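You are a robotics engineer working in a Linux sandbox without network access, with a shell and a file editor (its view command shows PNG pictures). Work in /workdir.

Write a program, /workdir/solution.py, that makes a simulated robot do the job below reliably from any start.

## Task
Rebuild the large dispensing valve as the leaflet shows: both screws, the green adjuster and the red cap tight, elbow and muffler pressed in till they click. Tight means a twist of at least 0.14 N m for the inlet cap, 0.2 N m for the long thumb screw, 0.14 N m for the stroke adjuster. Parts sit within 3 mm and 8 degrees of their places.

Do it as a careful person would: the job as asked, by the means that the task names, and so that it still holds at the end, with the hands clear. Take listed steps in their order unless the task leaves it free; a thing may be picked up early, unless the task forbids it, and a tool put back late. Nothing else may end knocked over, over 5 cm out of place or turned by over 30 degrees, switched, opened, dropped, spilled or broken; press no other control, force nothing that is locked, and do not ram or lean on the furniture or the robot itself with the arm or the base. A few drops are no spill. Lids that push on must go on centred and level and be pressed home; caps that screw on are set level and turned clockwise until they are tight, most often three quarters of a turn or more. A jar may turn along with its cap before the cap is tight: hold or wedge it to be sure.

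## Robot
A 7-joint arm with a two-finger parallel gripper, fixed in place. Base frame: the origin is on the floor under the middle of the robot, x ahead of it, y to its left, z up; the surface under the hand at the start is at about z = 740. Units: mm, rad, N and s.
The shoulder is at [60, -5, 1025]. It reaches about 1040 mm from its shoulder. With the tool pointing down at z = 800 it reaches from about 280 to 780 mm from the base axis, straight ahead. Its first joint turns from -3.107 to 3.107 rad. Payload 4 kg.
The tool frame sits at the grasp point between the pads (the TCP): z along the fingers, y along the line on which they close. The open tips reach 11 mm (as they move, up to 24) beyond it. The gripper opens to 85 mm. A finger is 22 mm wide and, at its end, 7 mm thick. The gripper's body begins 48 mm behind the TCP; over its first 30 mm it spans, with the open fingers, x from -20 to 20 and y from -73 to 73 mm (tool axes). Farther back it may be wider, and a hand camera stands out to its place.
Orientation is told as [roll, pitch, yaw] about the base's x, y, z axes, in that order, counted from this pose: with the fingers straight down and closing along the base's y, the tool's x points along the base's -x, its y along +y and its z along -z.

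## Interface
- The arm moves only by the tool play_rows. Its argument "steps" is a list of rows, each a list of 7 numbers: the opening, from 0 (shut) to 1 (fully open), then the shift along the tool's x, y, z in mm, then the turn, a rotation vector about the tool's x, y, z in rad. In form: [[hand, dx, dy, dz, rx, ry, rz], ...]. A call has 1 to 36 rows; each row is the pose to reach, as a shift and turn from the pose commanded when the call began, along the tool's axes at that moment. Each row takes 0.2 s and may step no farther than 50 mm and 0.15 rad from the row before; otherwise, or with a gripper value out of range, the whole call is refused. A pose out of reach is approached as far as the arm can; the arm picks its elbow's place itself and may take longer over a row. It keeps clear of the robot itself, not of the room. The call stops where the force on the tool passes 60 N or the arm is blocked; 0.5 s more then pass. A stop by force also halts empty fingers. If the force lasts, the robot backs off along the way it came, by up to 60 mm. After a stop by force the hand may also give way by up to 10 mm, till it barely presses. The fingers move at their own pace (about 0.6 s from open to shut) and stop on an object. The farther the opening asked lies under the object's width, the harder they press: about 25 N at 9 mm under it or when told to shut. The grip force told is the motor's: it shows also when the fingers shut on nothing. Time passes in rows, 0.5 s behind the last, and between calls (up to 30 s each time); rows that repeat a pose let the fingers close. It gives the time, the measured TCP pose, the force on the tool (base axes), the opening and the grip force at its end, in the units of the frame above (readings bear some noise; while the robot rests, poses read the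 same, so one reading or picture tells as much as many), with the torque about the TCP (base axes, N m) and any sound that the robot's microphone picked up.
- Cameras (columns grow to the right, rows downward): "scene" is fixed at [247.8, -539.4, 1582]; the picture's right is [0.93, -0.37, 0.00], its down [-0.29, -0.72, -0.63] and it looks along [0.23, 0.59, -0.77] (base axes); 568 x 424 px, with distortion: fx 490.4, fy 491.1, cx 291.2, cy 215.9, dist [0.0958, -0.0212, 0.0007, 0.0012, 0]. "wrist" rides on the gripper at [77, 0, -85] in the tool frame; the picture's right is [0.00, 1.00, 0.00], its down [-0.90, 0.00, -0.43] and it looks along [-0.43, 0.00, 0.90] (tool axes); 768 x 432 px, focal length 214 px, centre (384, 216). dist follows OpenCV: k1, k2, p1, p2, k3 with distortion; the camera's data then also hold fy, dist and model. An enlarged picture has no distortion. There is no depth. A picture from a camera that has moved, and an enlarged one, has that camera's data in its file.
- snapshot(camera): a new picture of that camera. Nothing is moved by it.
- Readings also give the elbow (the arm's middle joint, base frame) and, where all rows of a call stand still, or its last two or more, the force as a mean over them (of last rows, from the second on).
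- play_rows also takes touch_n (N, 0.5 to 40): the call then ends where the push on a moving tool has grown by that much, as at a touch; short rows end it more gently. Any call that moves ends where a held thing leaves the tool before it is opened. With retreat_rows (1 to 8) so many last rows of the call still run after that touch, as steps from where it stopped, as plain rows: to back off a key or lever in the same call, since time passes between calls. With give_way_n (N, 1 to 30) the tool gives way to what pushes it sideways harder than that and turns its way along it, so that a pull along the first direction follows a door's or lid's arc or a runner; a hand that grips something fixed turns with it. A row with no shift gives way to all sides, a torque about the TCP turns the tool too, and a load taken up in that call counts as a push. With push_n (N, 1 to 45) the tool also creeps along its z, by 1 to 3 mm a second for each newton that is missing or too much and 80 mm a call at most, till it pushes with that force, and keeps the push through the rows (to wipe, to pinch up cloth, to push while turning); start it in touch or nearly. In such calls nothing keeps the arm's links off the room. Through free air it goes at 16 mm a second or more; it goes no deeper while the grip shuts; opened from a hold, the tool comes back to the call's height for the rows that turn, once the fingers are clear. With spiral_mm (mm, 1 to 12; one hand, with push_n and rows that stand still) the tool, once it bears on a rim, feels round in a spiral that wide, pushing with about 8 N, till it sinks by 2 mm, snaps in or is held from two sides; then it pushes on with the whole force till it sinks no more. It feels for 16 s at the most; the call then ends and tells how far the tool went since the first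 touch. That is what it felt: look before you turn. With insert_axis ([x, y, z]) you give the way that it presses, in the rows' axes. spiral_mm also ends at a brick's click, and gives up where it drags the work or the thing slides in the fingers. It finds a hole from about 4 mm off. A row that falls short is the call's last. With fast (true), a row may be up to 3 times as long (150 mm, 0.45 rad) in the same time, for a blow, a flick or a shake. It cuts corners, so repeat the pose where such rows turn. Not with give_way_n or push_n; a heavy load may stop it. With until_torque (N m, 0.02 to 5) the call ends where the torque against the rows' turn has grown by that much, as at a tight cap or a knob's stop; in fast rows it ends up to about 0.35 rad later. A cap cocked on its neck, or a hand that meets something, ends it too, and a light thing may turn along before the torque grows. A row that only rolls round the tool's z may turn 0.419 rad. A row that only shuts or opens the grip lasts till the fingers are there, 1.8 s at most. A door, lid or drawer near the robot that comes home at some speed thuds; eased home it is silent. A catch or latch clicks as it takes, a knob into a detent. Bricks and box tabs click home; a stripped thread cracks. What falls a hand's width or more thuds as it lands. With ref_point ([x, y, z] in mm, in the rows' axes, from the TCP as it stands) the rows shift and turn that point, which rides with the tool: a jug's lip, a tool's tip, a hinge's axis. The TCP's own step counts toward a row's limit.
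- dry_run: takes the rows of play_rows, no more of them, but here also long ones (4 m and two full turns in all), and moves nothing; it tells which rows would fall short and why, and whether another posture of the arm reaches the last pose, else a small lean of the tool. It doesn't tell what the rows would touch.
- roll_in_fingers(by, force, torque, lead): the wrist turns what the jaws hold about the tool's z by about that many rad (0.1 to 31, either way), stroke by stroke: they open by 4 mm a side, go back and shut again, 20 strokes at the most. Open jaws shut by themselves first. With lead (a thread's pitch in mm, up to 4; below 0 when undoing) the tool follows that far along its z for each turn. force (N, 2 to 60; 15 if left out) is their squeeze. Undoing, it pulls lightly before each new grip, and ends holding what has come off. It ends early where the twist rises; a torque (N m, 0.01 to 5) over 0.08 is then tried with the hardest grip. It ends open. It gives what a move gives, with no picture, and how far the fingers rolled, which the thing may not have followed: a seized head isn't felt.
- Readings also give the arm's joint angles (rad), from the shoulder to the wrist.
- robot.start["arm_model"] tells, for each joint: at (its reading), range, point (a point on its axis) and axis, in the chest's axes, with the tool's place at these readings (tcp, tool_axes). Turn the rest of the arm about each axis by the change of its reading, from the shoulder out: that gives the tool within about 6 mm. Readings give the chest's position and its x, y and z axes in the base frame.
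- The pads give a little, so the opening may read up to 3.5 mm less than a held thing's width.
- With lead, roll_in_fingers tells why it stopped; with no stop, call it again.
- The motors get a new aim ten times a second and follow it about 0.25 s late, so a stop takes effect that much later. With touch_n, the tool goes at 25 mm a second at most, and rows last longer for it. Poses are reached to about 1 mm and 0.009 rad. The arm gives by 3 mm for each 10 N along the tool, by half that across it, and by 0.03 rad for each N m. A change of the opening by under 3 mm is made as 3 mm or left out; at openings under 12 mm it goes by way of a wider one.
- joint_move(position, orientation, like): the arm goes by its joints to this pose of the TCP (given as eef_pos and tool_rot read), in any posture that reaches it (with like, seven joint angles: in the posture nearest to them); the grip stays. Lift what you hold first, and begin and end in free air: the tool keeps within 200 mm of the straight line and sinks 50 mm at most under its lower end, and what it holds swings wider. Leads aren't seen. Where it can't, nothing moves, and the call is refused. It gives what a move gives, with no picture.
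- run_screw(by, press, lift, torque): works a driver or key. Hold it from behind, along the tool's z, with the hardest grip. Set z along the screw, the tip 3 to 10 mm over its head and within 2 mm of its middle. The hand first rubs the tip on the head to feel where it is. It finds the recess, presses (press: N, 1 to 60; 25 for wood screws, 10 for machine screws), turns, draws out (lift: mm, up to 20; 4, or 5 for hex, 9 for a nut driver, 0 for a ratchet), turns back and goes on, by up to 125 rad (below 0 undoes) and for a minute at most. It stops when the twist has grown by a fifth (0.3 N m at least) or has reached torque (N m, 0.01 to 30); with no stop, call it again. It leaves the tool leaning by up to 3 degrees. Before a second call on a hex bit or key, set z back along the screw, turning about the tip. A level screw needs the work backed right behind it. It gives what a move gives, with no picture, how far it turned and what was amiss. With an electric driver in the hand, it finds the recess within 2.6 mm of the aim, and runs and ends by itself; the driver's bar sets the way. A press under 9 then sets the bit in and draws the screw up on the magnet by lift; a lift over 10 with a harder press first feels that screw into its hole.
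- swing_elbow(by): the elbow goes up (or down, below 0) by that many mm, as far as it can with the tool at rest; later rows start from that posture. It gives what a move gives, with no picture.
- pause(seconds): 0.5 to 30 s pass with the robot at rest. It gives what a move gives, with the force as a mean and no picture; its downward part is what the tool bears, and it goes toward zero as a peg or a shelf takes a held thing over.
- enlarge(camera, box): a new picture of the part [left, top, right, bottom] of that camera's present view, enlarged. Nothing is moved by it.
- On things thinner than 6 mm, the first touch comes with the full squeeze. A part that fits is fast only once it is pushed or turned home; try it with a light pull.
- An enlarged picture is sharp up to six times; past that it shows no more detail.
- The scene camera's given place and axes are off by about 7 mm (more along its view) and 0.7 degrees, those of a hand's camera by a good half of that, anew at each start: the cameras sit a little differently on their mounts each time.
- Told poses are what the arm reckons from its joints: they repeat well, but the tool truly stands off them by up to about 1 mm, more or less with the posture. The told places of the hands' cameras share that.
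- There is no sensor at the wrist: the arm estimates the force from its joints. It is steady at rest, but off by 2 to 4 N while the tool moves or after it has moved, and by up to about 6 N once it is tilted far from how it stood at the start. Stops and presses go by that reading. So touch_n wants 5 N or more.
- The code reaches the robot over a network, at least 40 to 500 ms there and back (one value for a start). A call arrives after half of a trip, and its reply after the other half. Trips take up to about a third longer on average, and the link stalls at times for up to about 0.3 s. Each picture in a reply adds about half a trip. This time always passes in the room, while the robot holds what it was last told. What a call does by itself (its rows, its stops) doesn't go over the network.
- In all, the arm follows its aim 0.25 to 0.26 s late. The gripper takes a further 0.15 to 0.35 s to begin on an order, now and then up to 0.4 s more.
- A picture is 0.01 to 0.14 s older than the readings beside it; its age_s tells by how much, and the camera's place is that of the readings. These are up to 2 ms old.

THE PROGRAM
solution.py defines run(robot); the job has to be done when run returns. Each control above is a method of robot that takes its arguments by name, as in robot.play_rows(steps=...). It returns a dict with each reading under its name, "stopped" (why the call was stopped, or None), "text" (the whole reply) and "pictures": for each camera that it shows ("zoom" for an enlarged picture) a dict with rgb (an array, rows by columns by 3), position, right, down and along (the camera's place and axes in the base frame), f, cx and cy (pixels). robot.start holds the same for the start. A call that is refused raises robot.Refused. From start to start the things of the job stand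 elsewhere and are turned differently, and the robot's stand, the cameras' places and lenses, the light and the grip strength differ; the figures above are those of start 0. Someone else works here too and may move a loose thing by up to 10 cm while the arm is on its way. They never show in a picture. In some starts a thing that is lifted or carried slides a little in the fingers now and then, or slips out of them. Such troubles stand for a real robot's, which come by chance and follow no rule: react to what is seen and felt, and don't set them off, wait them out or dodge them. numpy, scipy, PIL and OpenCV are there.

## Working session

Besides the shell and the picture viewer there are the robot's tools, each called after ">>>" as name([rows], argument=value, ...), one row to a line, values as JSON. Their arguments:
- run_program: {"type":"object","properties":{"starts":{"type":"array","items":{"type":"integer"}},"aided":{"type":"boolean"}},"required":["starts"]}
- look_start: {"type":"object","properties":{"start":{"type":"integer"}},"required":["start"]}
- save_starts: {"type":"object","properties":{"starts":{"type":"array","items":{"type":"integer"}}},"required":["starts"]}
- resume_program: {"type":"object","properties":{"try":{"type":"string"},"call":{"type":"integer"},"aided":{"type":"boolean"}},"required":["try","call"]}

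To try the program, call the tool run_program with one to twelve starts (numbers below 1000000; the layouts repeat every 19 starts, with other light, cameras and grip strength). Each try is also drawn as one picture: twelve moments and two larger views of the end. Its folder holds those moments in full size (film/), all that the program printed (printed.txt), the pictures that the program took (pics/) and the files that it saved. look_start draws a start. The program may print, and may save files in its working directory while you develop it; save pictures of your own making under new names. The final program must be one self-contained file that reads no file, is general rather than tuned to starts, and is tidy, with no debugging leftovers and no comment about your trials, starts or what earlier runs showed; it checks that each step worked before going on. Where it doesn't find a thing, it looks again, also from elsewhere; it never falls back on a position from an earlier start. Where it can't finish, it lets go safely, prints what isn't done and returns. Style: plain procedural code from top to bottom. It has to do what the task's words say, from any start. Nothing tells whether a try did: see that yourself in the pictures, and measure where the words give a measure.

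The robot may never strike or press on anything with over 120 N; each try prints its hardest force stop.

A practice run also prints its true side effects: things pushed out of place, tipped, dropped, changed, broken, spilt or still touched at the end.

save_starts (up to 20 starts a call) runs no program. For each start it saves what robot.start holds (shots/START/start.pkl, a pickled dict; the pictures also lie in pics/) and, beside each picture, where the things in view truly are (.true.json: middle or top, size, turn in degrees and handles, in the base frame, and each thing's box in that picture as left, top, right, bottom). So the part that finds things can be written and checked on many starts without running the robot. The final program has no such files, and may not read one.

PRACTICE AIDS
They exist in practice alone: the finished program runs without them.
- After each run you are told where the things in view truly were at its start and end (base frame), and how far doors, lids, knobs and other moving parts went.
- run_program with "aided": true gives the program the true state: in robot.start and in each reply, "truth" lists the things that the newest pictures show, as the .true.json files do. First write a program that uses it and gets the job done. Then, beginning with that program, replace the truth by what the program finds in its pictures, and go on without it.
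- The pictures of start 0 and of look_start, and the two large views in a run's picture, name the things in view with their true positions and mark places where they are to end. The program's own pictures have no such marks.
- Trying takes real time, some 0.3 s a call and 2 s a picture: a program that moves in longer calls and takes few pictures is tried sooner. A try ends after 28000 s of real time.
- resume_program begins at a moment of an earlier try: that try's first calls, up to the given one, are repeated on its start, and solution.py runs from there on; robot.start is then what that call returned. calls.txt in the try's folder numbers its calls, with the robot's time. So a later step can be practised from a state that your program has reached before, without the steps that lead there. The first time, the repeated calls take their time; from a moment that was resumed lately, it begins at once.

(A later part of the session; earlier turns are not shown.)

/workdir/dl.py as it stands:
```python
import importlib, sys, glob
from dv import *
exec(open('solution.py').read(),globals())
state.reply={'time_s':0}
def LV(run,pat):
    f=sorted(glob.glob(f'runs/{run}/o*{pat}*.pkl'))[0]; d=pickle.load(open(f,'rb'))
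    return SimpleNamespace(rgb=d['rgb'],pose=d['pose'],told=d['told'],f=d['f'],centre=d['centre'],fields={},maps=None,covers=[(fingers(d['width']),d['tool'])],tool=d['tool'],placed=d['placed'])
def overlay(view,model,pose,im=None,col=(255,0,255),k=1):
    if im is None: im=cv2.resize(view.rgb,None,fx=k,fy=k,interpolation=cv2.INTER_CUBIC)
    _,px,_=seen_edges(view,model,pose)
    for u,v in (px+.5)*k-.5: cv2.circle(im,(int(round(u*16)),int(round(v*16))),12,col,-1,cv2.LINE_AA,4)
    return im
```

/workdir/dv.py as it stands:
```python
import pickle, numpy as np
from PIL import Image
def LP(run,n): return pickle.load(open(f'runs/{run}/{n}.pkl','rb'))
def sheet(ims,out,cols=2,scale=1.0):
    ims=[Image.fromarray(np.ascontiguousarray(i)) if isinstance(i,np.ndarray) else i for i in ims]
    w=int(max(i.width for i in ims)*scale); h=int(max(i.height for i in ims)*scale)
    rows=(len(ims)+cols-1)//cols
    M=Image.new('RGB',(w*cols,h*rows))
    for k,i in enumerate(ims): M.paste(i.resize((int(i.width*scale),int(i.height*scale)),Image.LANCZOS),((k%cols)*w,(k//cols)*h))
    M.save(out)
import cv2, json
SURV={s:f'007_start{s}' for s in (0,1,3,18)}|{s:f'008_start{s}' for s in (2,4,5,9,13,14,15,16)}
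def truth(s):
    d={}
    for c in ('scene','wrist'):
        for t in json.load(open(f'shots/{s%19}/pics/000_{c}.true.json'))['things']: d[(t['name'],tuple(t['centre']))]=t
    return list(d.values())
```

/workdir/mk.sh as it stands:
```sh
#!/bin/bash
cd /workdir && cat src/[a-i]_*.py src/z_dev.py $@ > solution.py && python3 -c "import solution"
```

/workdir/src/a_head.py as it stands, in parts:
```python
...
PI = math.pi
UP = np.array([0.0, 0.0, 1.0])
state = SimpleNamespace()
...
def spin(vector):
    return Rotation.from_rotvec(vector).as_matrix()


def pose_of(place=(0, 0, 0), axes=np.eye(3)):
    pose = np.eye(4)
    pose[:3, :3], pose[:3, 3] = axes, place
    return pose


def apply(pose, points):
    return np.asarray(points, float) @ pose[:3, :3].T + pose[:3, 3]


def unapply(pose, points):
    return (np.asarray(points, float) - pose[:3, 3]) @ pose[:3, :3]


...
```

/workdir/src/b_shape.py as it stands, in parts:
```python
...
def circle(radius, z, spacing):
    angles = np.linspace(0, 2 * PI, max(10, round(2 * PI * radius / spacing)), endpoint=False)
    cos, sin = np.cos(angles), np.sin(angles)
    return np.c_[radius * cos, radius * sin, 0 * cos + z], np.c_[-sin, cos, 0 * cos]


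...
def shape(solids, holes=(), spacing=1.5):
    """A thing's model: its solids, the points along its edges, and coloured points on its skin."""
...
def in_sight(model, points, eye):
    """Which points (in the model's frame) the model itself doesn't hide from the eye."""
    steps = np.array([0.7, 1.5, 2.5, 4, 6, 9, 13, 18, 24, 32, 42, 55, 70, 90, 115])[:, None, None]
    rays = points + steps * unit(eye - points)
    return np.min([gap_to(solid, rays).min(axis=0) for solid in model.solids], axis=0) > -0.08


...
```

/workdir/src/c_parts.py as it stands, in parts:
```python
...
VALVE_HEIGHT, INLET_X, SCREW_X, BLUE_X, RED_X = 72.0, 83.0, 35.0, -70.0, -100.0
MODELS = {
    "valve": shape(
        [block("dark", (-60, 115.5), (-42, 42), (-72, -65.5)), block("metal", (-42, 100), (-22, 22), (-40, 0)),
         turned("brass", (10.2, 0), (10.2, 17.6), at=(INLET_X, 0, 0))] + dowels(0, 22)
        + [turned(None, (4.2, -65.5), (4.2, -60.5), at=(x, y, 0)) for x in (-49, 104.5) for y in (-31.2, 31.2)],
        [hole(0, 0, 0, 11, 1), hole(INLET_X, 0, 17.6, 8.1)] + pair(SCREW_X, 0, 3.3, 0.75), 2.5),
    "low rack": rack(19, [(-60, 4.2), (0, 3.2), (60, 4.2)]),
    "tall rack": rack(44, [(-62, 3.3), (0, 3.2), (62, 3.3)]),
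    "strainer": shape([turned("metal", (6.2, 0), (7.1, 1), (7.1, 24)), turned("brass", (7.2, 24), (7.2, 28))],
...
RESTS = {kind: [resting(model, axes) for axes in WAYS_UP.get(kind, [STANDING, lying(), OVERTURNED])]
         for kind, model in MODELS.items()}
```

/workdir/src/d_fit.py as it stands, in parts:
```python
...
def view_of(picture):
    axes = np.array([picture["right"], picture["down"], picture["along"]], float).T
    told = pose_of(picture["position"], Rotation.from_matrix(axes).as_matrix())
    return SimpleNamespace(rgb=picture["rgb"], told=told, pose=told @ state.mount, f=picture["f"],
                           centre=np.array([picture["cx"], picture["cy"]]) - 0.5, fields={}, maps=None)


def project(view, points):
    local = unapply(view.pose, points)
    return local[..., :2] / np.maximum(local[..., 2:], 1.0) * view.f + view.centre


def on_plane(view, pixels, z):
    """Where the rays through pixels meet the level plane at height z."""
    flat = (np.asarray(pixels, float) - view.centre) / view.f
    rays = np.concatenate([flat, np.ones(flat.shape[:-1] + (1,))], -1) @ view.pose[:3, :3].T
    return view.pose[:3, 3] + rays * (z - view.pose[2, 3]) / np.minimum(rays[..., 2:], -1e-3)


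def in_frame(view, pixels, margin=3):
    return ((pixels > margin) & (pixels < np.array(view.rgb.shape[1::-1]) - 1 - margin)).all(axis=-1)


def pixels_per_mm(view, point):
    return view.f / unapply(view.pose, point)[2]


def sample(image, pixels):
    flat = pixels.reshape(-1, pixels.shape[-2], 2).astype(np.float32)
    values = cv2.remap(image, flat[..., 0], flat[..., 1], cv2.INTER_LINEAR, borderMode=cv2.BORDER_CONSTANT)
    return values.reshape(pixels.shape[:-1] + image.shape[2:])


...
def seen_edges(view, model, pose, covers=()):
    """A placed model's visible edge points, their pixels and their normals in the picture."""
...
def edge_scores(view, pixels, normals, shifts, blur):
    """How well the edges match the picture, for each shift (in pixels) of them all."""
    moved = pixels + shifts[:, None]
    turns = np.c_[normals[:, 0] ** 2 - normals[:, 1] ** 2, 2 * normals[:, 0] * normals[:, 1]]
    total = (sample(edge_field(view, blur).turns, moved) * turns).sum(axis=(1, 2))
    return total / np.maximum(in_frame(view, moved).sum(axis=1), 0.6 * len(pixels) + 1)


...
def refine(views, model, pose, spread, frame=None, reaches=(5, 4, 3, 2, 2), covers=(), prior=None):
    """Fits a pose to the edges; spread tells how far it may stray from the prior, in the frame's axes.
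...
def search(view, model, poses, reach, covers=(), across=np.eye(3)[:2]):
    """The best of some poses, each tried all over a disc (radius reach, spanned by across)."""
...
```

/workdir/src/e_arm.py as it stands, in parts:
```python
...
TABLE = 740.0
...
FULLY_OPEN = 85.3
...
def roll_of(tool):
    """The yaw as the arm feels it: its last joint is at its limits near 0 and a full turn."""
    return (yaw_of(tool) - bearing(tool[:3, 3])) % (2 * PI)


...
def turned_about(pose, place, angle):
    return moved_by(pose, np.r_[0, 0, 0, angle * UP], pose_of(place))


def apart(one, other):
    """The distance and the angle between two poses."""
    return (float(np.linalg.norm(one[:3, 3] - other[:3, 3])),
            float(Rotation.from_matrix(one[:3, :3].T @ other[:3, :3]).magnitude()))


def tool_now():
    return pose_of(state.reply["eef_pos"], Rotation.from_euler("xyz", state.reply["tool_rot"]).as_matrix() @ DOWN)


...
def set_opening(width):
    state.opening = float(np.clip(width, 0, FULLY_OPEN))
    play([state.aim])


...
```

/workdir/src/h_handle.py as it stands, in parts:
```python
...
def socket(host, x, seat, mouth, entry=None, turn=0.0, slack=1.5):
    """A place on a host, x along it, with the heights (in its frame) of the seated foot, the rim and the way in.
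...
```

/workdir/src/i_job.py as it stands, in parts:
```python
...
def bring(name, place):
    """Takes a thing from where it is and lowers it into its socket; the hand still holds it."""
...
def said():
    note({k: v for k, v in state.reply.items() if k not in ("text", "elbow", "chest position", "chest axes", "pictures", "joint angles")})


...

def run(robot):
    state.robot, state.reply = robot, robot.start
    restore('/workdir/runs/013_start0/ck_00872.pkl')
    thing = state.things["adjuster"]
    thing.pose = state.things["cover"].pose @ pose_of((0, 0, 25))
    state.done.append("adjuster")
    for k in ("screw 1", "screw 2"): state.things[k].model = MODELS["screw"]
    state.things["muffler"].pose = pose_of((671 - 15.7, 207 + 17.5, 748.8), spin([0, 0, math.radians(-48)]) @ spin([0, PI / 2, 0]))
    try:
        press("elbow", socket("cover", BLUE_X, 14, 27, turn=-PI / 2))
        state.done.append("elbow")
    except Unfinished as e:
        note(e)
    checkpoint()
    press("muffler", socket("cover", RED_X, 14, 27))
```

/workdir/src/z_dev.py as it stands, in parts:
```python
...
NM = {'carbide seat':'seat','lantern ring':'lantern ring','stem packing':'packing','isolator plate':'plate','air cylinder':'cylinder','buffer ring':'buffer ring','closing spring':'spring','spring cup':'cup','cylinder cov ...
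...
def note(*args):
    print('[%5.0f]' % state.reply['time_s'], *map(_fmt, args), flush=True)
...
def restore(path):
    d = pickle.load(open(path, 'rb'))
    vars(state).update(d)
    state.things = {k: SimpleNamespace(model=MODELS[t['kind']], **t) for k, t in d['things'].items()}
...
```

View /workdir/v/o.png

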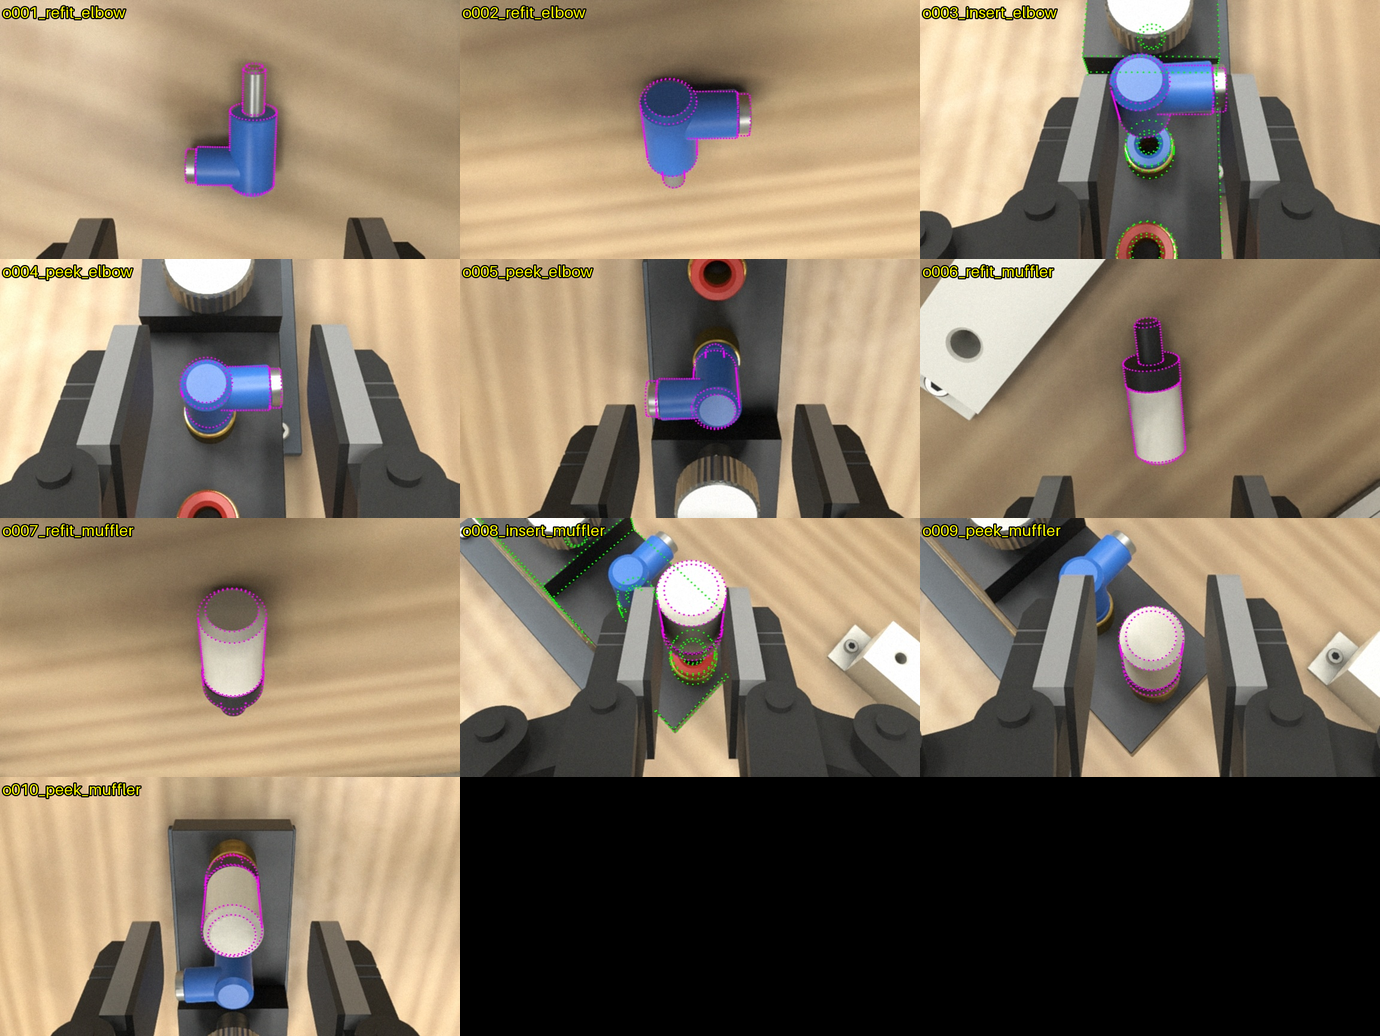

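```bash
cd /workdir && python3 - <<'EOF'
s=open('/workdir/src/i_job.py').read()
a=s.index("def run(robot):")
s=s[:a]+'''def roll(angle, sink=0.0, **options):
    """Turns the tool clockwise about its own axis while it sinks; tells whether it went all the way."""
    shares = np.linspace(0, 1, math.ceil(abs(angle) / 0.41) + 1)[1:]
    rows = [[state.opening / FULLY_OPEN, 0, 0, sink * share, 0, 0, angle * share] for share in shares.tolist()]
    state.reply = state.robot.play_rows(steps=rows, **options)
    state.aim = state.aim @ pose_of((0, 0, sink), spin(angle * UP))
    return not state.reply["stopped"]


def run(robot):
    state.robot, state.reply = robot, robot.start
    restore('/workdir/runs/012_start0/ck_00380.pkl')
    place = socket("cover", SCREW_X, -60, 26)
    plan = bring("screw 1", place)
    thing = state.things["screw 1"]
    for stroke in range(10):
        t0 = time.time()
        set_opening(24.8 + 9)
        roll(state.reply["joint angles"][6] - 2.6)
        said(); note(state.reply["joint angles"], tool_now()[:3, 3] - state.aim[:3, 3])
        set_opening(0)
        ok = roll(5.2, 5.2 / 2 / PI + (stroke == 0), until_torque=0.15)
        said(); note(state.reply["joint angles"], tool_now()[:3, 3] - state.aim[:3, 3], time.time() - t0)
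        if not ok:
            break
    for k in range(2):
        state.reply = state.robot.roll_in_fingers(by=3, force=15, torque=0.3, lead=1.0)
        said()
'''
s=s.replace('"pictures", "joint angles")','"pictures", "joint angles", "tool_rot", "time_s")')
open('/workdir/src/i_job.py','w').write(s)
EOF
./mk.sh
```

```text
(no output)
```

>>> resume_program(try="012_start0", call=181)

```text
start 0: the program ran to its end; ended at 441 s after 17 calls; force stops 0; side effects: none; picture: runs/016_start0/film.png
truly, at the start (base frame, mm): carbide seat middle [512.0, 265.0, 749.0], turned -171.0 degrees; lantern ring middle [531.0, -117.0, 747.0], turned -157.0 degrees; stem packing middle [322.0, 54.0, 746.0], turned 122.0 degrees; isolator plate middle [641.0, -68.0, 746.0], turned -3.0 degrees; air cylinder middle [353.0, -213.0, 767.0], turned 40.0 degrees; buffer ring middle [447.0, 218.0, 746.0], turned 150.0 degrees; closing spring middle [662.0, 16.0, 753.0], turned -165.0 degrees; spring cup middle [409.0, 49.0, 745.0], turned -129.0 degrees; cylinder cover middle [476.0, -241.0, 755.0], turned 113.0 degrees; inlet strainer middle [412.0, -65.0, 754.0], turned 67.0 degrees; needle piston middle [348.0, -96.0, 754.0], turned -165.0 degrees; inlet cap middle [674.0, 77.0, 755.0], turned 119.0 degrees; long thumb screw middle [618.0, -188.0, 803.0], turned -90.0 degrees; long thumb screw middle [618.0, -312.0, 803.0], turned -90.0 degrees; stroke adjuster middle [350.0, 227.0, 751.0], turned -41.0 degrees; air elbow middle [414.0, 110.0, 746.0], turned 109.0 degrees
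truly, at the end (base frame, mm): isolator plate middle [518.0, -20.0, 818.0], turned -90.0 degrees; air cylinder middle [518.0, -20.0, 851.0], turned 90.0 degrees; spring cup middle [518.0, -21.0, 883.0], turned 86.0 degrees; cylinder cover middle [518.0, -55.0, 885.0], turned -90.0 degrees; inlet cap middle [518.0, 62.0, 832.0], turned 12.0 degrees; long thumb screw middle [518.0, 15.0, 868.0], turned -163.0 degrees; long thumb screw middle [618.0, -312.0, 803.0], turned -90.0 degrees; stroke adjuster middle [350.0, 227.0, 751.0], turned -41.0 degrees; air elbow middle [414.0, 110.0, 746.0], turned 109.0 degrees; exhaust muffler middle [671.0, 207.0, 749.0], turned 42.0 degrees; leaflet middle [845.0, 56.0, 873.0], turned -93.0 degrees
[  380] plan screw 1 pick -3.46 0.00 put [518.17, 16.0, 940.89] 1.57 0.00 0.56
[  384] refit screw score 0.32 match 0.40 moved [-0.67, 1.16, -0.0]
[  387] at grasp [-0.031, 0.033, -0.106] [0.4, -0.5, -0.1]
[  388] closed screw 1 24.80 22.40 [0.6, -0.8, -0.1]
[  390] held? 24.80 22.00 [-0.2, 0.1, -1.5]
[  394] held? 24.80 22.30 [1.6, -1.2, 0.3]
[  394] grip screw match 0.46 change [-1.66, 0.7, -0.63] [-0.005, -0.015, -0.0]
[  394] host cover 0.71 [-0.25, -0.58, -0.0]
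[  396] aim error [0.74, -0.0, -0.07] [2.2, -1.0, -2.1]
[  405] lowered screw 1 True None foot [36.68, -0.31, -59.87] short [0.14, 0.7, 0.13] [-1.2, 1.5, -1.2] 0.0, 1.0]]
[  410] {'stopped': None, 'eef_pos': [518.2, 15.4, 940.7], 'contact_force': [-0.4, -1.5, -0.8], 'ft_torque': [0.04, 0.07, -0.33], 'gripper_width': 34.0, 'finger_force': 0.1, "joints allow a turn about the tool's z of": [6.283, -1.396]}
[  410] [-0.675, 0.892, -1.398, 1.606, 0.899, 1.419, 1.812] [0.24, -0.3, 0.23]
[  412] {'stopped': 'stopped in row 2: the torque grew by the amount asked; the commanded pose is now the measured one', 'eef_pos': [518.2, 15.4, 940.3], 'contact_force': [1.1, -0.9, -0.6], 'ft_torque': [-0.11, 0.33, -0.25], 'gripper_width': 24.8, 'finger_force': 25.2, "joints allow a turn about the tool's z of": [6.283, -1.745], 'stopped in row 2': 'the torque grew by the amount asked; the commanded pose is now the measured one'}
[  412] [-0.623, 0.752, -1.173, 1.602, 0.726, 1.286, 1.621] [0.23, -0.27, 1.66] 10.82
[  421] {'stopped': None, 'eef_pos': [517.9, 15.2, 939.5], 'contact_force': [-1.1, -1.4, -0.4], 'mean force': [-1.03, -1.14, -0.57], 'ft_torque': [0.32, -0.43, -0.19], 'gripper_width': 38.1, 'finger_force': 0.2, 'fingers rolled': 3.002, 'strokes': 2}
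[  441] {'stopped': None, 'eef_pos': [518.0, 15.4, 938.6], 'contact_force': [0.3, -0.8, -2.0], 'mean force': [0.36, -0.85, -1.9], 'ft_torque': [-0.03, -0.02, 0.02], 'gripper_width': 38.1, 'finger_force': 0.1, 'fingers rolled': 3.002, 'strokes': 3}
```

```bash
cd /workdir; cut -c1-300 runs/016_start0/printed.txt | sed "s/'//g; s/joints allow a turn about the tools z of/allow/" | tail -n +9
```

```text
[  396] aim error [0.74, -0.0, -0.07] [2.2, -1.0, -2.1]
[  405] lowered screw 1 True None foot [36.68, -0.31, -59.87] short [0.14, 0.7, 0.13] [-1.2, 1.5, -1.2] 0.0, 1.0]]
[  410] {stopped: None, eef_pos: [518.2, 15.4, 940.7], contact_force: [-0.4, -1.5, -0.8], ft_torque: [0.04, 0.07, -0.33], gripper_width: 34.0, finger_force: 0.1, "allow": [6.283, -1.396]}
[  410] [-0.675, 0.892, -1.398, 1.606, 0.899, 1.419, 1.812] [0.24, -0.3, 0.23]
[  412] {stopped: stopped in row 2: the torque grew by the amount asked; the commanded pose is now the measured one, eef_pos: [518.2, 15.4, 940.3], contact_force: [1.1, -0.9, -0.6], ft_torque: [-0.11, 0.33, -0.25], gripper_width: 24.8, finger_force: 25.2, "joints allow a turn about the
[  412] [-0.623, 0.752, -1.173, 1.602, 0.726, 1.286, 1.621] [0.23, -0.27, 1.66] 10.82
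[  421] {stopped: None, eef_pos: [517.9, 15.2, 939.5], contact_force: [-1.1, -1.4, -0.4], mean force: [-1.03, -1.14, -0.57], ft_torque: [0.32, -0.43, -0.19], gripper_width: 38.1, finger_force: 0.2, fingers rolled: 3.002, strokes: 2}
[  441] {stopped: None, eef_pos: [518.0, 15.4, 938.6], contact_force: [0.3, -0.8, -2.0], mean force: [0.36, -0.85, -1.9], ft_torque: [-0.03, -0.02, 0.02], gripper_width: 38.1, finger_force: 0.1, fingers rolled: 3.002, strokes: 3}
```

```bash
cd /workdir && python3 - <<'EOF'
s=open('/workdir/src/i_job.py').read()
a=s.index("    for stroke in range(10):")
s=s[:a]+'''    def brief(tag):
        r = state.reply
        note(tag, r["stopped"], r["ft_torque"], r["contact_force"], r["joint angles"][2], r["joint angles"][6], tool_now()[:3, 3] - state.aim[:3, 3], r.get("fingers rolled"), r.get("strokes"), r.get("heard"))
    for stroke in range(9):
        t0 = time.time()
        set_opening(24.8 + 9)
        roll(roll_of(state.aim) - 5.8)
        brief("back")
        set_opening(0)
        roll(0.4, 0.06 + (stroke == 0))
        brief("start")
        ok = roll(4.9, 4.9 / 2 / PI, until_torque=0.25)
        brief("turn %.0f" % (time.time() - t0))
        if not ok:
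            break
    for k in range(2):
        state.reply = state.robot.roll_in_fingers(by=3, force=15, torque=0.3, lead=1.0)
        brief("rif")
'''
open('/workdir/src/i_job.py','w').write(s)
EOF
./mk.sh
```

```text
(no output)
```

>>> resume_program(try="012_start0", call=181)

```text
start 0: the program ran to its end; ended at 449 s after 18 calls; force stops 0; side effects: none; picture: runs/017_start0/film.png
truly, at the start (base frame, mm): carbide seat middle [512.0, 265.0, 749.0], turned -171.0 degrees; lantern ring middle [531.0, -117.0, 747.0], turned -157.0 degrees; stem packing middle [322.0, 54.0, 746.0], turned 122.0 degrees; isolator plate middle [641.0, -68.0, 746.0], turned -3.0 degrees; air cylinder middle [353.0, -213.0, 767.0], turned 40.0 degrees; buffer ring middle [447.0, 218.0, 746.0], turned 150.0 degrees; closing spring middle [662.0, 16.0, 753.0], turned -165.0 degrees; spring cup middle [409.0, 49.0, 745.0], turned -129.0 degrees; cylinder cover middle [476.0, -241.0, 755.0], turned 113.0 degrees; inlet strainer middle [412.0, -65.0, 754.0], turned 67.0 degrees; needle piston middle [348.0, -96.0, 754.0], turned -165.0 degrees; inlet cap middle [674.0, 77.0, 755.0], turned 119.0 degrees; long thumb screw middle [618.0, -188.0, 803.0], turned -90.0 degrees; long thumb screw middle [618.0, -312.0, 803.0], turned -90.0 degrees; stroke adjuster middle [350.0, 227.0, 751.0], turned -41.0 degrees; air elbow middle [414.0, 110.0, 746.0], turned 109.0 degrees
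truly, at the end (base frame, mm): isolator plate middle [518.0, -20.0, 818.0], turned -90.0 degrees; air cylinder middle [518.0, -20.0, 851.0], turned 90.0 degrees; spring cup middle [518.0, -20.0, 883.0], turned 86.0 degrees; cylinder cover middle [518.0, -55.0, 886.0], turned -90.0 degrees; inlet cap middle [518.0, 62.0, 832.0], turned 12.0 degrees; long thumb screw middle [518.0, 15.0, 868.0], turned 63.0 degrees; long thumb screw middle [618.0, -312.0, 803.0], turned -90.0 degrees; stroke adjuster middle [350.0, 227.0, 751.0], turned -41.0 degrees; air elbow middle [414.0, 110.0, 746.0], turned 109.0 degrees; exhaust muffler middle [671.0, 207.0, 749.0], turned 42.0 degrees; leaflet middle [845.0, 56.0, 873.0], turned -93.0 degrees
[  380] plan screw 1 pick -3.46 0.00 put [518.17, 16.0, 940.89] 1.57 0.00 0.56
[  384] refit screw score 0.32 match 0.42 moved [-0.13, 0.89, -0.0]
[  387] at grasp [-0.58, -0.55, 0.29] [0.3, 0.1, 0.2]
[  388] closed screw 1 24.80 22.40 [0.4, 0.1, 0.3]
[  390] held? 24.80 22.00 [-0.1, -1.8, -1.2]
[  394] held? 24.80 22.30 [0.9, -1.1, 0.6]
[  394] grip screw match 0.44 change [0.04, -0.3, -0.44] [0.002, 0.005, -0.0]
[  394] host cover 0.74 [-0.19, -0.5, -0.0]
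[  396] aim error [-0.12, -0.62, -0.04] [1.6, -0.3, -1.3]
[  405] lowered screw 1 True None foot [36.17, 0.03, -60.24] short [0.18, 0.68, -0.24] [1.1, 0.5, -1.5] 0.0, 1.0]]
[  410] back None [-0.16, 0.19, -0.19] [0.2, 0.2, 0.2] -1.61 1.77 [0.38, 0.08, 0.26] None None None
[  412] start None [0.14, 0.38, -0.38] [1.8, -2.2, 2.9] -1.36 1.52 [0.18, -0.13, 0.62] None None None
[  416] turn 18 stopped in row 6: the torque grew by the amount asked; the commanded pose is now the measured one [0.11, 0.01, -0.41] [0.3, -1.2, -0.1] 0.29 0.18 [0.09, -0.33, 0.8] None None None
[  425] rif None [0.15, 0.3, -0.2] [1.2, -0.1, -0.1] 0.88 -2.52 [-0.21, -0.43, 0.3] 3.00 2 None
[  449] rif None [0.04, 0.36, -0.14] [0.8, -0.9, -0.7] 0.89 -2.37 [0.29, -0.33, 0.1] 3.00 3 None
```

```bash
cd /workdir; cut -c1-200 runs/017_start0/printed.txt | tail -n +9 | head -16
```

```text
[  396] aim error [-0.12, -0.62, -0.04] [1.6, -0.3, -1.3]
[  405] lowered screw 1 True None foot [36.17, 0.03, -60.24] short [0.18, 0.68, -0.24] [1.1, 0.5, -1.5] 0.0, 1.0]]
[  410] back None [-0.16, 0.19, -0.19] [0.2, 0.2, 0.2] -1.61 1.77 [0.38, 0.08, 0.26] None None None
[  412] start None [0.14, 0.38, -0.38] [1.8, -2.2, 2.9] -1.36 1.52 [0.18, -0.13, 0.62] None None None
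[  416] turn 18 stopped in row 6: the torque grew by the amount asked; the commanded pose is now the measured one [0.11, 0.01, -0.41] [0.3, -1.2, -0.1] 0.29 0.18 [0.09, -0.33, 0.8] None None None
[  425] rif None [0.15, 0.3, -0.2] [1.2, -0.1, -0.1] 0.88 -2.52 [-0.21, -0.43, 0.3] 3.00 2 None
[  449] rif None [0.04, 0.36, -0.14] [0.8, -0.9, -0.7] 0.89 -2.37 [0.29, -0.33, 0.1] 3.00 3 None
```

```bash
cd /workdir
cat > src/g_find.py <<'EOF'


# ---------------------------------------------------------------- finding things

# Colours as ranges of log(red / green), log(blue / green) and log(green), each less that of the table's wood.
COLOURS = {
    "wood": (-0.06, 0.07, -0.09, 0.09, -0.9, 0.3), "red": (0.3, 3, -0.2, 0.6, -3, 3),
    "orange": (0.13, 0.6, -2, -0.14, -3, 3), "yellow": (-0.2, 0.2, -3, -0.33, -0.7, 3),
    "brass": (-0.22, 0.25, -0.9, -0.07, -3, 3), "tan": (-0.1, 0.06, -0.25, 0.02, 0.08, 3),
    "green": (-3, -0.22, -1, 0.1, -3, 3), "blue": (-3, -0.22, 0.33, 3, -3, 3),
    "white": (-0.25, 0, 0.07, 0.36, -0.25, 3), "dark": (-0.35, 0.05, 0.05, 0.5, -5, -0.4),
    "slate": (-0.3, 0.03, 0.05, 0.45, -5, 3), "metal": (-0.25, -0.02, 0.04, 0.36, -5, 3),
}


def tints(view):
    logs = np.log(cv2.GaussianBlur(view.rgb.astype(np.float32), (0, 0), 0.8) + 6)
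    return np.dstack([logs[..., 0] - logs[..., 1], logs[..., 2] - logs[..., 1], logs[..., 1]])


def learn_wood(views):
    """The tint of the table: the commonest warm one in the pictures."""
    values = np.vstack([tints(view)[::6, ::6, :2].reshape(-1, 2) for view in views])
    values = values[values[:, 0] - values[:, 1] > 0.12]
    state.wood = np.median(values, axis=0)


def colour_map(view, colour):
    """How well each pixel fits a colour, from 0 to 1."""
    if not view.maps:
        values = tints(view) - np.r_[state.wood, 0].astype(np.float32)
        small = values[::4, ::4]
        wooden = (np.hypot(small[..., 0], small[..., 1]) < 0.08).astype(np.float32) + 1e-6
        light = cv2.blur(small[..., 2] * wooden, (45, 45)) + 0.02 * np.average(small[..., 2], weights=wooden)
        values[..., 2] -= cv2.resize(light / (cv2.blur(wooden, (45, 45)) + 0.02), values.shape[1::-1])
        view.maps = {"tints": values}
    if colour not in view.maps:
        low, high = np.reshape(COLOURS[colour], (3, 2)).T.astype(np.float32)
        inside = np.minimum(view.maps["tints"] - low, high - view.maps["tints"]) / np.float32([0.06, 0.08, 0.14])
        view.maps[colour] = np.clip(0.5 + inside.min(axis=2), 0, 1)
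    return view.maps[colour]


def mean_fit(view, colour, points):
    """The mean fit of a colour over points (last axis but one), leaving out those that the picture misses."""
    pixels = project(view, points)
    shown = in_frame(view, pixels, 0)
    return (sample(colour_map(view, colour), pixels) * shown).sum(axis=-1) / np.maximum(
        shown.sum(axis=-1), 0.7 * shown.shape[-1])


def colour_score(view, points, colours):
    """How well coloured points agree with the picture; a rare colour counts for more than its share."""
    kinds, counts = np.unique(colours, return_counts=True)
    fits = [mean_fit(view, colour, points[..., colours == colour, :]) for colour in kinds]
    return np.exp(np.average(np.log(np.array(fits) + 0.05), axis=0, weights=np.sqrt(counts)))


def fence(points, gap, count):
    """Points evenly round the outline of flat points, a gap outside it."""
    corners = cv2.convexHull((points[:, None] + circle(gap, 0, gap)[0][:, :2]).reshape(-1, 2).astype(np.float32))[:, 0]
    corners = np.vstack([corners, corners[:1]])
    lengths = np.r_[0, np.cumsum(np.linalg.norm(np.diff(corners, axis=0), axis=1))]
    places = np.linspace(0, lengths[-1], count, endpoint=False)
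    return np.c_[np.interp(places, lengths, corners[:, 0]), np.interp(places, lengths, corners[:, 1])]


def likeness(view, model, pose, covers=()):
    """How well a placed model agrees with a picture in its edges and in its colours."""
    eye = view.pose[:3, 3]
    _, pixels, normals = seen_edges(view, model, pose, covers)
    shown = in_sight(model, model.skin, unapply(pose, eye))
    for other, other_pose in covers:
        shown &= in_sight(other, unapply(other_pose, apply(pose, model.skin)), unapply(other_pose, eye))
    if len(pixels) < 8 or shown.sum() < 8:
        return 0.0, 0.0
    blur = 1.0 if pixels_per_mm(view, pose[:3, 3]) < 3.5 else 2.0
    return (max(0.0, float(edge_scores(view, pixels, normals, np.zeros((1, 2)), blur)[0])),
            float(colour_score(view, apply(pose, model.skin[shown]), model.colours[shown])))


def is_round(kind, pose):
    return abs(pose[2, 2]) > 0.9 and kind not in ("valve", "low rack", "tall rack", "plate", "cylinder", "cover", "elbow")


def rough_places(view, kind, rest):
    """The likeliest poses of a resting thing in a picture, by its colours and the wood round it."""
    model = MODELS[kind]
    shown = np.flatnonzero(in_sight(model, model.skin, unapply(rest, 400 * UP)))
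    shown = np.concatenate([np.random.default_rng(0).permutation(shown[model.colours[shown] == colour])[:24]
                            for colour in set(model.colours[shown])])
    skin, colours = apply(rest, model.skin[shown]), model.colours[shown]
    outer = apply(rest, model.hull)
    border = np.c_[fence(outer[:, :2], 5, 20), np.full(20, min(outer[:, 2].max(), 25))]
    step = float(np.clip(np.ptp(outer[:, :2], axis=0).min() / 6, 2.5, 6))
    size = view.rgb.shape[1::-1]
    stride = step * view.f / (view.pose[2, 3] - TABLE)
    pixels = np.stack(np.meshgrid(np.arange(0, size[0], stride), np.arange(0, size[1], stride)), -1).reshape(-1, 2)
    key = np.linalg.norm(skin[:, :2] - skin[colours == colours[0], :2].mean(axis=0), axis=1)
    key = np.flatnonzero(colours == colours[0])[key[colours == colours[0]].argmin()]
    pixels = pixels[sample(colour_map(view, colours[key]), pixels) > 0.3]
    if not len(pixels):
        return []
    anchors, found = on_plane(view, pixels, TABLE + skin[key, 2]), []
    for yaw in [0] if is_round(kind, rest) else np.arange(30) * PI / 15:
        turn = pose_of(axes=spin(yaw * UP))
        places = (anchors - apply(turn, skin[key]))[:, None]
        scores = colour_score(view, places + apply(turn, skin), colours) * mean_fit(view, "wood", places + apply(turn, border))
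        found += [(scores[k], pose_of(places[k, 0]) @ turn @ rest) for k in np.argsort(-scores)[:12] if scores[k] > 0.12]
    return [SimpleNamespace(view=view, kind=kind, pose=pose, score=score) for score, pose in found]


def middle_of(thing):
    return apply(thing.pose, MODELS[thing.kind].hull.mean(axis=0))


def fit_resting(view, kind, pose, reach, sway):
    """Fits a resting thing's place and turn to a picture, from a pose that is off by up to reach and sway."""
    model, middle = MODELS[kind], apply(pose, MODELS[kind].hull.mean(axis=0))
    turns = [0] if is_round(kind, pose) else np.linspace(-sway, sway, 5)
    pose = search(view, model, [turned_about(pose, middle, turn) for turn in turns], reach, view.covers)[0]
    return refine([view], model, pose, (3, 3, 0.05, 0.002, 0.002, 0.1 if len(turns) > 1 else 0.002),
                  reaches=(4, 3, 2), covers=view.covers)[0]


def sightings(views, kind, rests, count=6):
    """Fitted and scored guesses at where a thing is, the best first."""
    rough = [guess for view in views for rest in rests for guess in rough_places(view, kind, rest)]
    chosen = []
    for guess in sorted(rough, key=lambda guess: -guess.score):
        if len(chosen) < count and not any(
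                other.view is guess.view and np.linalg.norm(middle_of(other) - middle_of(guess)) < 15
                and apart(other.pose, guess.pose)[1] < 0.5 for other in chosen):
            chosen.append(guess)
    for guess in chosen:
        guess.rough = guess.score
        guess.pose = fit_resting(guess.view, kind, guess.pose, 7, 0.2)
        edges, colours = likeness(guess.view, MODELS[kind], guess.pose, guess.view.covers)
        pixels = project(guess.view, apply(guess.pose, MODELS[kind].hull[::3]))
        border = on_plane(guess.view, fence(pixels, 4 * pixels_per_mm(guess.view, guess.pose[:3, 3]), 40), TABLE)
        guess.parts = edges, colours, mean_fit(guess.view, "wood", border)
        guess.score = edges * colours * math.sqrt(mean_fit(guess.view, "wood", border))
    return sorted(chosen, key=lambda guess: -guess.score)
EOF
./mk.sh; cat > t_det.py <<'EOF'
from dl import *
import time
def survey_views(s):
    state.mount=np.eye(4)
    vs=[view_of(LP(SURV[s],'s%d'%k)['pic']) for k in range(9)]
    for v in vs: v.covers=[]
    learn_wood(vs); return vs
def true_places(s):
    d={}
    for t in truth(s):
        if t['name'] in NM: d.setdefault(NM[t['name']],[]).append(np.array(t['centre']))
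    sc=np.mean(d['screw'],0) if len({tuple(x) for x in d['screw']})==2 else None
    if sc is not None:
        d['tall rack']=[sc]; d['valve']=[sc+[-100,258,0]]; d['low rack']=[sc+[0,500,0]]
    return d
if __name__=='__main__':
  for s in map(int,sys.argv[1].split(',')):
    vs=survey_views(s); T=true_places(s); print('start',s,state.wood)
    for kind in sys.argv[2].split(',') if len(sys.argv)>2 else MODELS:
        t0=time.time()
        rests=RESTS[kind] if kind=='elbow' else [pose_of((0,0,4))] if kind=='screw' else RESTS[kind][:1]
        G=sightings(vs,kind,rests)
        out=[]
        for g in G[:4]:
            ok='?' if kind not in T else '+' if min(np.linalg.norm(middle_of(g)[:2]-c[:2]) for c in T[kind])<22 else '-'
            out.append('%s%.2f(r%.2f e%.2f c%.2f w%.2f)'%(ok,g.score,g.rough,*g.parts))
        print('  %-12s %.1fs'%(kind,time.time()-t0),*out)
EOF
python3 t_det.py 0,16
```

```text
start 0 [ 0.13463354 -0.22044706]
  valve        4.5s +0.35(r0.40 e0.49 c0.73 w0.98) +0.15(r0.35 e0.23 c0.66 w0.98) -0.03(r0.41 e0.07 c0.49 w0.63) -0.03(r0.47 e0.14 c0.19 w1.00)
  low rack     2.3s +0.48(r0.70 e0.55 c0.87 w1.00) +0.48(r0.71 e0.55 c0.87 w1.00) -0.27(r0.68 e0.36 c0.80 w0.89) -0.27(r0.75 e0.29 c1.02 w0.79)
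  tall rack    2.1s -0.33(r0.71 e0.45 c0.79 w0.86) +0.29(r0.70 e0.52 c0.59 w0.90) -0.23(r0.83 e0.27 c0.91 w0.90) -0.19(r0.70 e0.22 c0.90 w0.90)
  strainer     0.3s +0.15(r0.44 e0.68 c0.22 w0.99) -0.11(r0.27 e0.49 c0.24 w0.85) -0.04(r0.26 e0.31 c0.18 w0.54) -0.04(r0.39 e0.23 c0.18 w0.73)
  cap          0.4s +0.67(r0.89 e0.79 c0.95 w0.79) +0.60(r0.84 e0.68 c0.90 w0.97) -0.01(r0.34 e0.08 c0.11 w0.90) -0.01(r0.32 e0.08 c0.10 w0.93)
  seat         0.4s +0.29(r0.55 e0.62 c0.47 w1.00) -0.08(r0.60 e0.24 c0.38 w0.82) -0.07(r0.60 e0.24 c0.34 w0.84) -0.07(r0.54 e0.12 c0.81 w0.59)
  lantern ring 0.1s +0.57(r1.01 e0.57 c1.00 w1.00) +0.42(r0.60 e0.61 c0.68 w1.00) -0.27(r1.05 e0.31 c1.04 w0.68) -0.07(r0.58 e0.12 c0.71 w0.73)
  packing      0.2s +0.58(r1.00 e0.59 c0.98 w0.99) -0.23(r0.59 e0.57 c0.41 w1.00) -0.15(r0.59 e0.29 c0.78 w0.44) -0.14(r0.73 e0.22 c0.72 w0.82)
  plate        1.1s +0.45(r0.86 e0.65 c0.69 w1.00) +0.44(r0.88 e0.63 c0.69 w1.00) +0.13(r0.69 e0.19 c0.73 w0.92) +0.13(r0.69 e0.21 c0.66 w0.86)
  cylinder     1.6s +0.35(r0.85 e0.60 c0.59 w0.96) -0.13(r0.82 e0.24 c0.59 w0.86) -0.13(r0.82 e0.24 c0.60 w0.85) -0.08(r0.88 e0.18 c0.47 w0.89)
  buffer ring  0.6s +0.81(r1.01 e0.80 c1.01 w1.00) +0.78(r0.92 e0.82 c1.00 w0.89) +0.77(r0.90 e0.81 c1.02 w0.89) +0.72(r0.81 e0.81 c0.95 w0.86)
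  piston       2.8s +0.19(r0.75 e0.32 c0.59 w1.00) -0.11(r0.74 e0.15 c0.75 w0.94) -0.07(r0.75 e0.11 c0.61 w0.96) -0.06(r0.74 e0.08 c0.89 w0.67)
  spring       0.5s +0.56(r0.90 e0.80 c0.70 w0.99) +0.55(r0.69 e0.81 c0.68 w1.00) -0.19(r0.57 e0.24 c1.01 w0.60) -0.02(r0.26 e0.06 c0.36 w0.87)
  cup          0.5s +0.74(r0.95 e0.78 c0.94 w1.00) -0.06(r0.17 e0.47 c0.13 w1.00) -0.05(r0.13 e0.39 c0.12 w1.00) -0.03(r0.16 e0.28 c0.11 w0.83)
  cover        2.7s +0.49(r0.58 e0.66 c0.77 w0.94) +0.23(r0.51 e0.68 c0.39 w0.75) +0.05(r0.31 e0.14 c0.41 w0.65) -0.03(r0.24 e0.15 c0.32 w0.51)
  screw        0.5s -0.06(r1.03 e0.18 c0.39 w0.80) -0.05(r1.03 e0.13 c0.49 w0.68) -0.01(r1.05 e0.05 c0.43 w0.52) -0.01(r1.03 e0.03 c0.56 w0.55)
  adjuster     1.0s +0.38(r0.79 e0.49 c0.77 w1.00) +0.06(r0.60 e0.15 c0.49 w0.78) +0.05(r0.51 e0.10 c0.60 w0.88) -0.04(r0.40 e0.13 c0.34 w0.84)
  elbow        9.3s +0.36(r0.57 e0.46 c0.78 w0.99) +0.16(r0.63 e0.25 c0.64 w0.95) +0.14(r0.59 e0.24 c0.59 w0.89) +0.12(r0.56 e0.19 c0.67 w0.83)
  muffler      2.1s ?0.42(r0.66 e0.56 c0.74 w1.00) ?0.39(r0.73 e0.58 c0.68 w1.00) ?0.23(r0.69 e0.39 c0.60 w0.98) ?0.17(r0.50 e0.36 c0.55 w0.78)
start 16 [ 0.17508268 -0.23637962]
  valve        4.8s +0.36(r0.60 e0.51 c0.71 w0.98) +0.16(r0.38 e0.29 c0.62 w0.82) -0.08(r0.34 e0.22 c0.40 w0.74) +0.06(r0.32 e0.13 c0.55 w0.67)
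  low rack     2.3s +0.61(r0.70 e0.59 c1.04 w1.00) +0.53(r0.71 e0.52 c1.03 w1.00) -0.31(r0.71 e0.36 c0.94 w0.80) -0.28(r0.68 e0.36 c0.84 w0.85)
  tall rack    1.8s +0.37(r0.65 e0.51 c0.76 w0.93) -0.35(r0.67 e0.43 c0.81 w1.00) -0.30(r0.68 e0.40 c0.78 w0.93) +0.27(r0.72 e0.40 c0.72 w0.87)
  strainer     0.3s +0.21(r0.86 e0.67 c0.31 w1.00) -0.09(r0.40 e0.43 c0.24 w0.82) -0.07(r0.35 e0.39 c0.20 w0.80) -0.06(r0.46 e0.27 c0.25 w0.68)
  cap          0.3s +0.60(r1.01 e0.66 c0.91 w1.00) -0.01(r0.32 e0.09 c0.11 w0.90) -0.01(r0.28 e0.09 c0.10 w0.83) -0.00(r0.36 e0.02 c0.10 w0.90)
  seat         0.3s +0.26(r0.54 e0.70 c0.40 w0.86) +0.25(r0.66 e0.57 c0.44 w1.00) -0.21(r0.50 e0.46 c0.47 w1.00) -0.08(r0.51 e0.14 c0.75 w0.59)
  lantern ring 0.1s +0.41(r0.53 e0.59 c0.70 w1.00) -0.32(r0.93 e0.41 c0.81 w0.93) -0.20(r1.01 e0.30 c0.80 w0.70) -0.07(r0.50 e0.33 c0.20 w1.00)
  packing      0.2s +0.37(r0.93 e0.52 c0.71 w1.00) +0.35(r0.97 e0.53 c0.67 w1.00) -0.23(r0.64 e0.57 c0.41 w1.00) -0.17(r0.60 e0.24 c0.90 w0.60)
  plate        1.0s -0.05(r0.52 e0.12 c0.48 w0.91) -0.04(r0.50 e0.10 c0.38 w1.00) -0.03(r0.54 e0.06 c0.51 w0.96) -0.03(r0.52 e0.06 c0.51 w0.96)
  cylinder     1.6s +0.22(r0.95 e0.44 c0.50 w0.98) +0.22(r0.92 e0.44 c0.50 w0.98) -0.21(r0.86 e0.30 c0.75 w0.90) -0.15(r0.85 e0.22 c0.79 w0.82)
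  buffer ring  0.3s +0.41(r0.38 e0.71 c0.57 w1.00) -0.05(r0.30 e0.29 c0.17 w1.00) -0.04(r0.28 e0.31 c0.13 w1.00) -0.01(r0.13 e0.21 c0.07 w0.27)
  piston       2.1s -0.10(r0.71 e0.14 c0.79 w0.80) -0.09(r0.72 e0.16 c0.63 w0.86) -0.09(r0.71 e0.14 c0.70 w0.82) -0.09(r0.73 e0.13 c0.77 w0.82)
  spring       0.3s +0.56(r0.82 e0.78 c0.73 w0.99) +0.26(r0.50 e0.57 c0.51 w0.79) +0.14(r0.41 e0.42 c0.39 w0.71) -0.06(r0.52 e0.25 c0.30 w0.67)
  cup          0.3s +0.76(r0.92 e0.76 c1.00 w1.00) +0.13(r0.28 e0.51 c0.25 w0.99) -0.03(r0.28 e0.12 c0.51 w0.25) -0.02(r0.25 e0.15 c0.15 w0.87)
  cover        1.7s +0.33(r0.74 e0.43 c0.77 w1.00) +0.10(r0.40 e0.20 c0.58 w0.75) -0.07(r0.19 e0.20 c0.40 w0.86) +0.04(r0.20 e0.08 c0.62 w0.62)
  screw        0.3s -0.05(r0.96 e0.11 c0.65 w0.53) -0.02(r0.97 e0.07 c0.42 w0.47) -0.00(r0.99 e0.02 c0.26 w0.67) -0.00(r1.05 e0.00 c0.39 w0.56)
  adjuster     0.6s +0.34(r0.68 e0.47 c0.72 w0.99) +0.30(r0.84 e0.43 c0.72 w0.97) +0.08(r0.58 e0.16 c0.55 w0.85) +0.07(r0.60 e0.13 c0.59 w0.89)
  elbow        7.0s +0.30(r0.47 e0.43 c0.75 w0.87) +0.10(r0.38 e0.23 c0.48 w0.85) -0.10(r0.39 e0.19 c0.80 w0.43) -0.08(r0.36 e0.21 c0.74 w0.25)
  muffler      1.5s ?0.05(r0.39 e0.15 c0.38 w0.70) ?0.05(r0.38 e0.10 c0.62 w0.53) ?0.04(r0.41 e0.20 c0.20 w0.85) ?0.02(r0.40 e0.13 c0.18 w1.00)
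```

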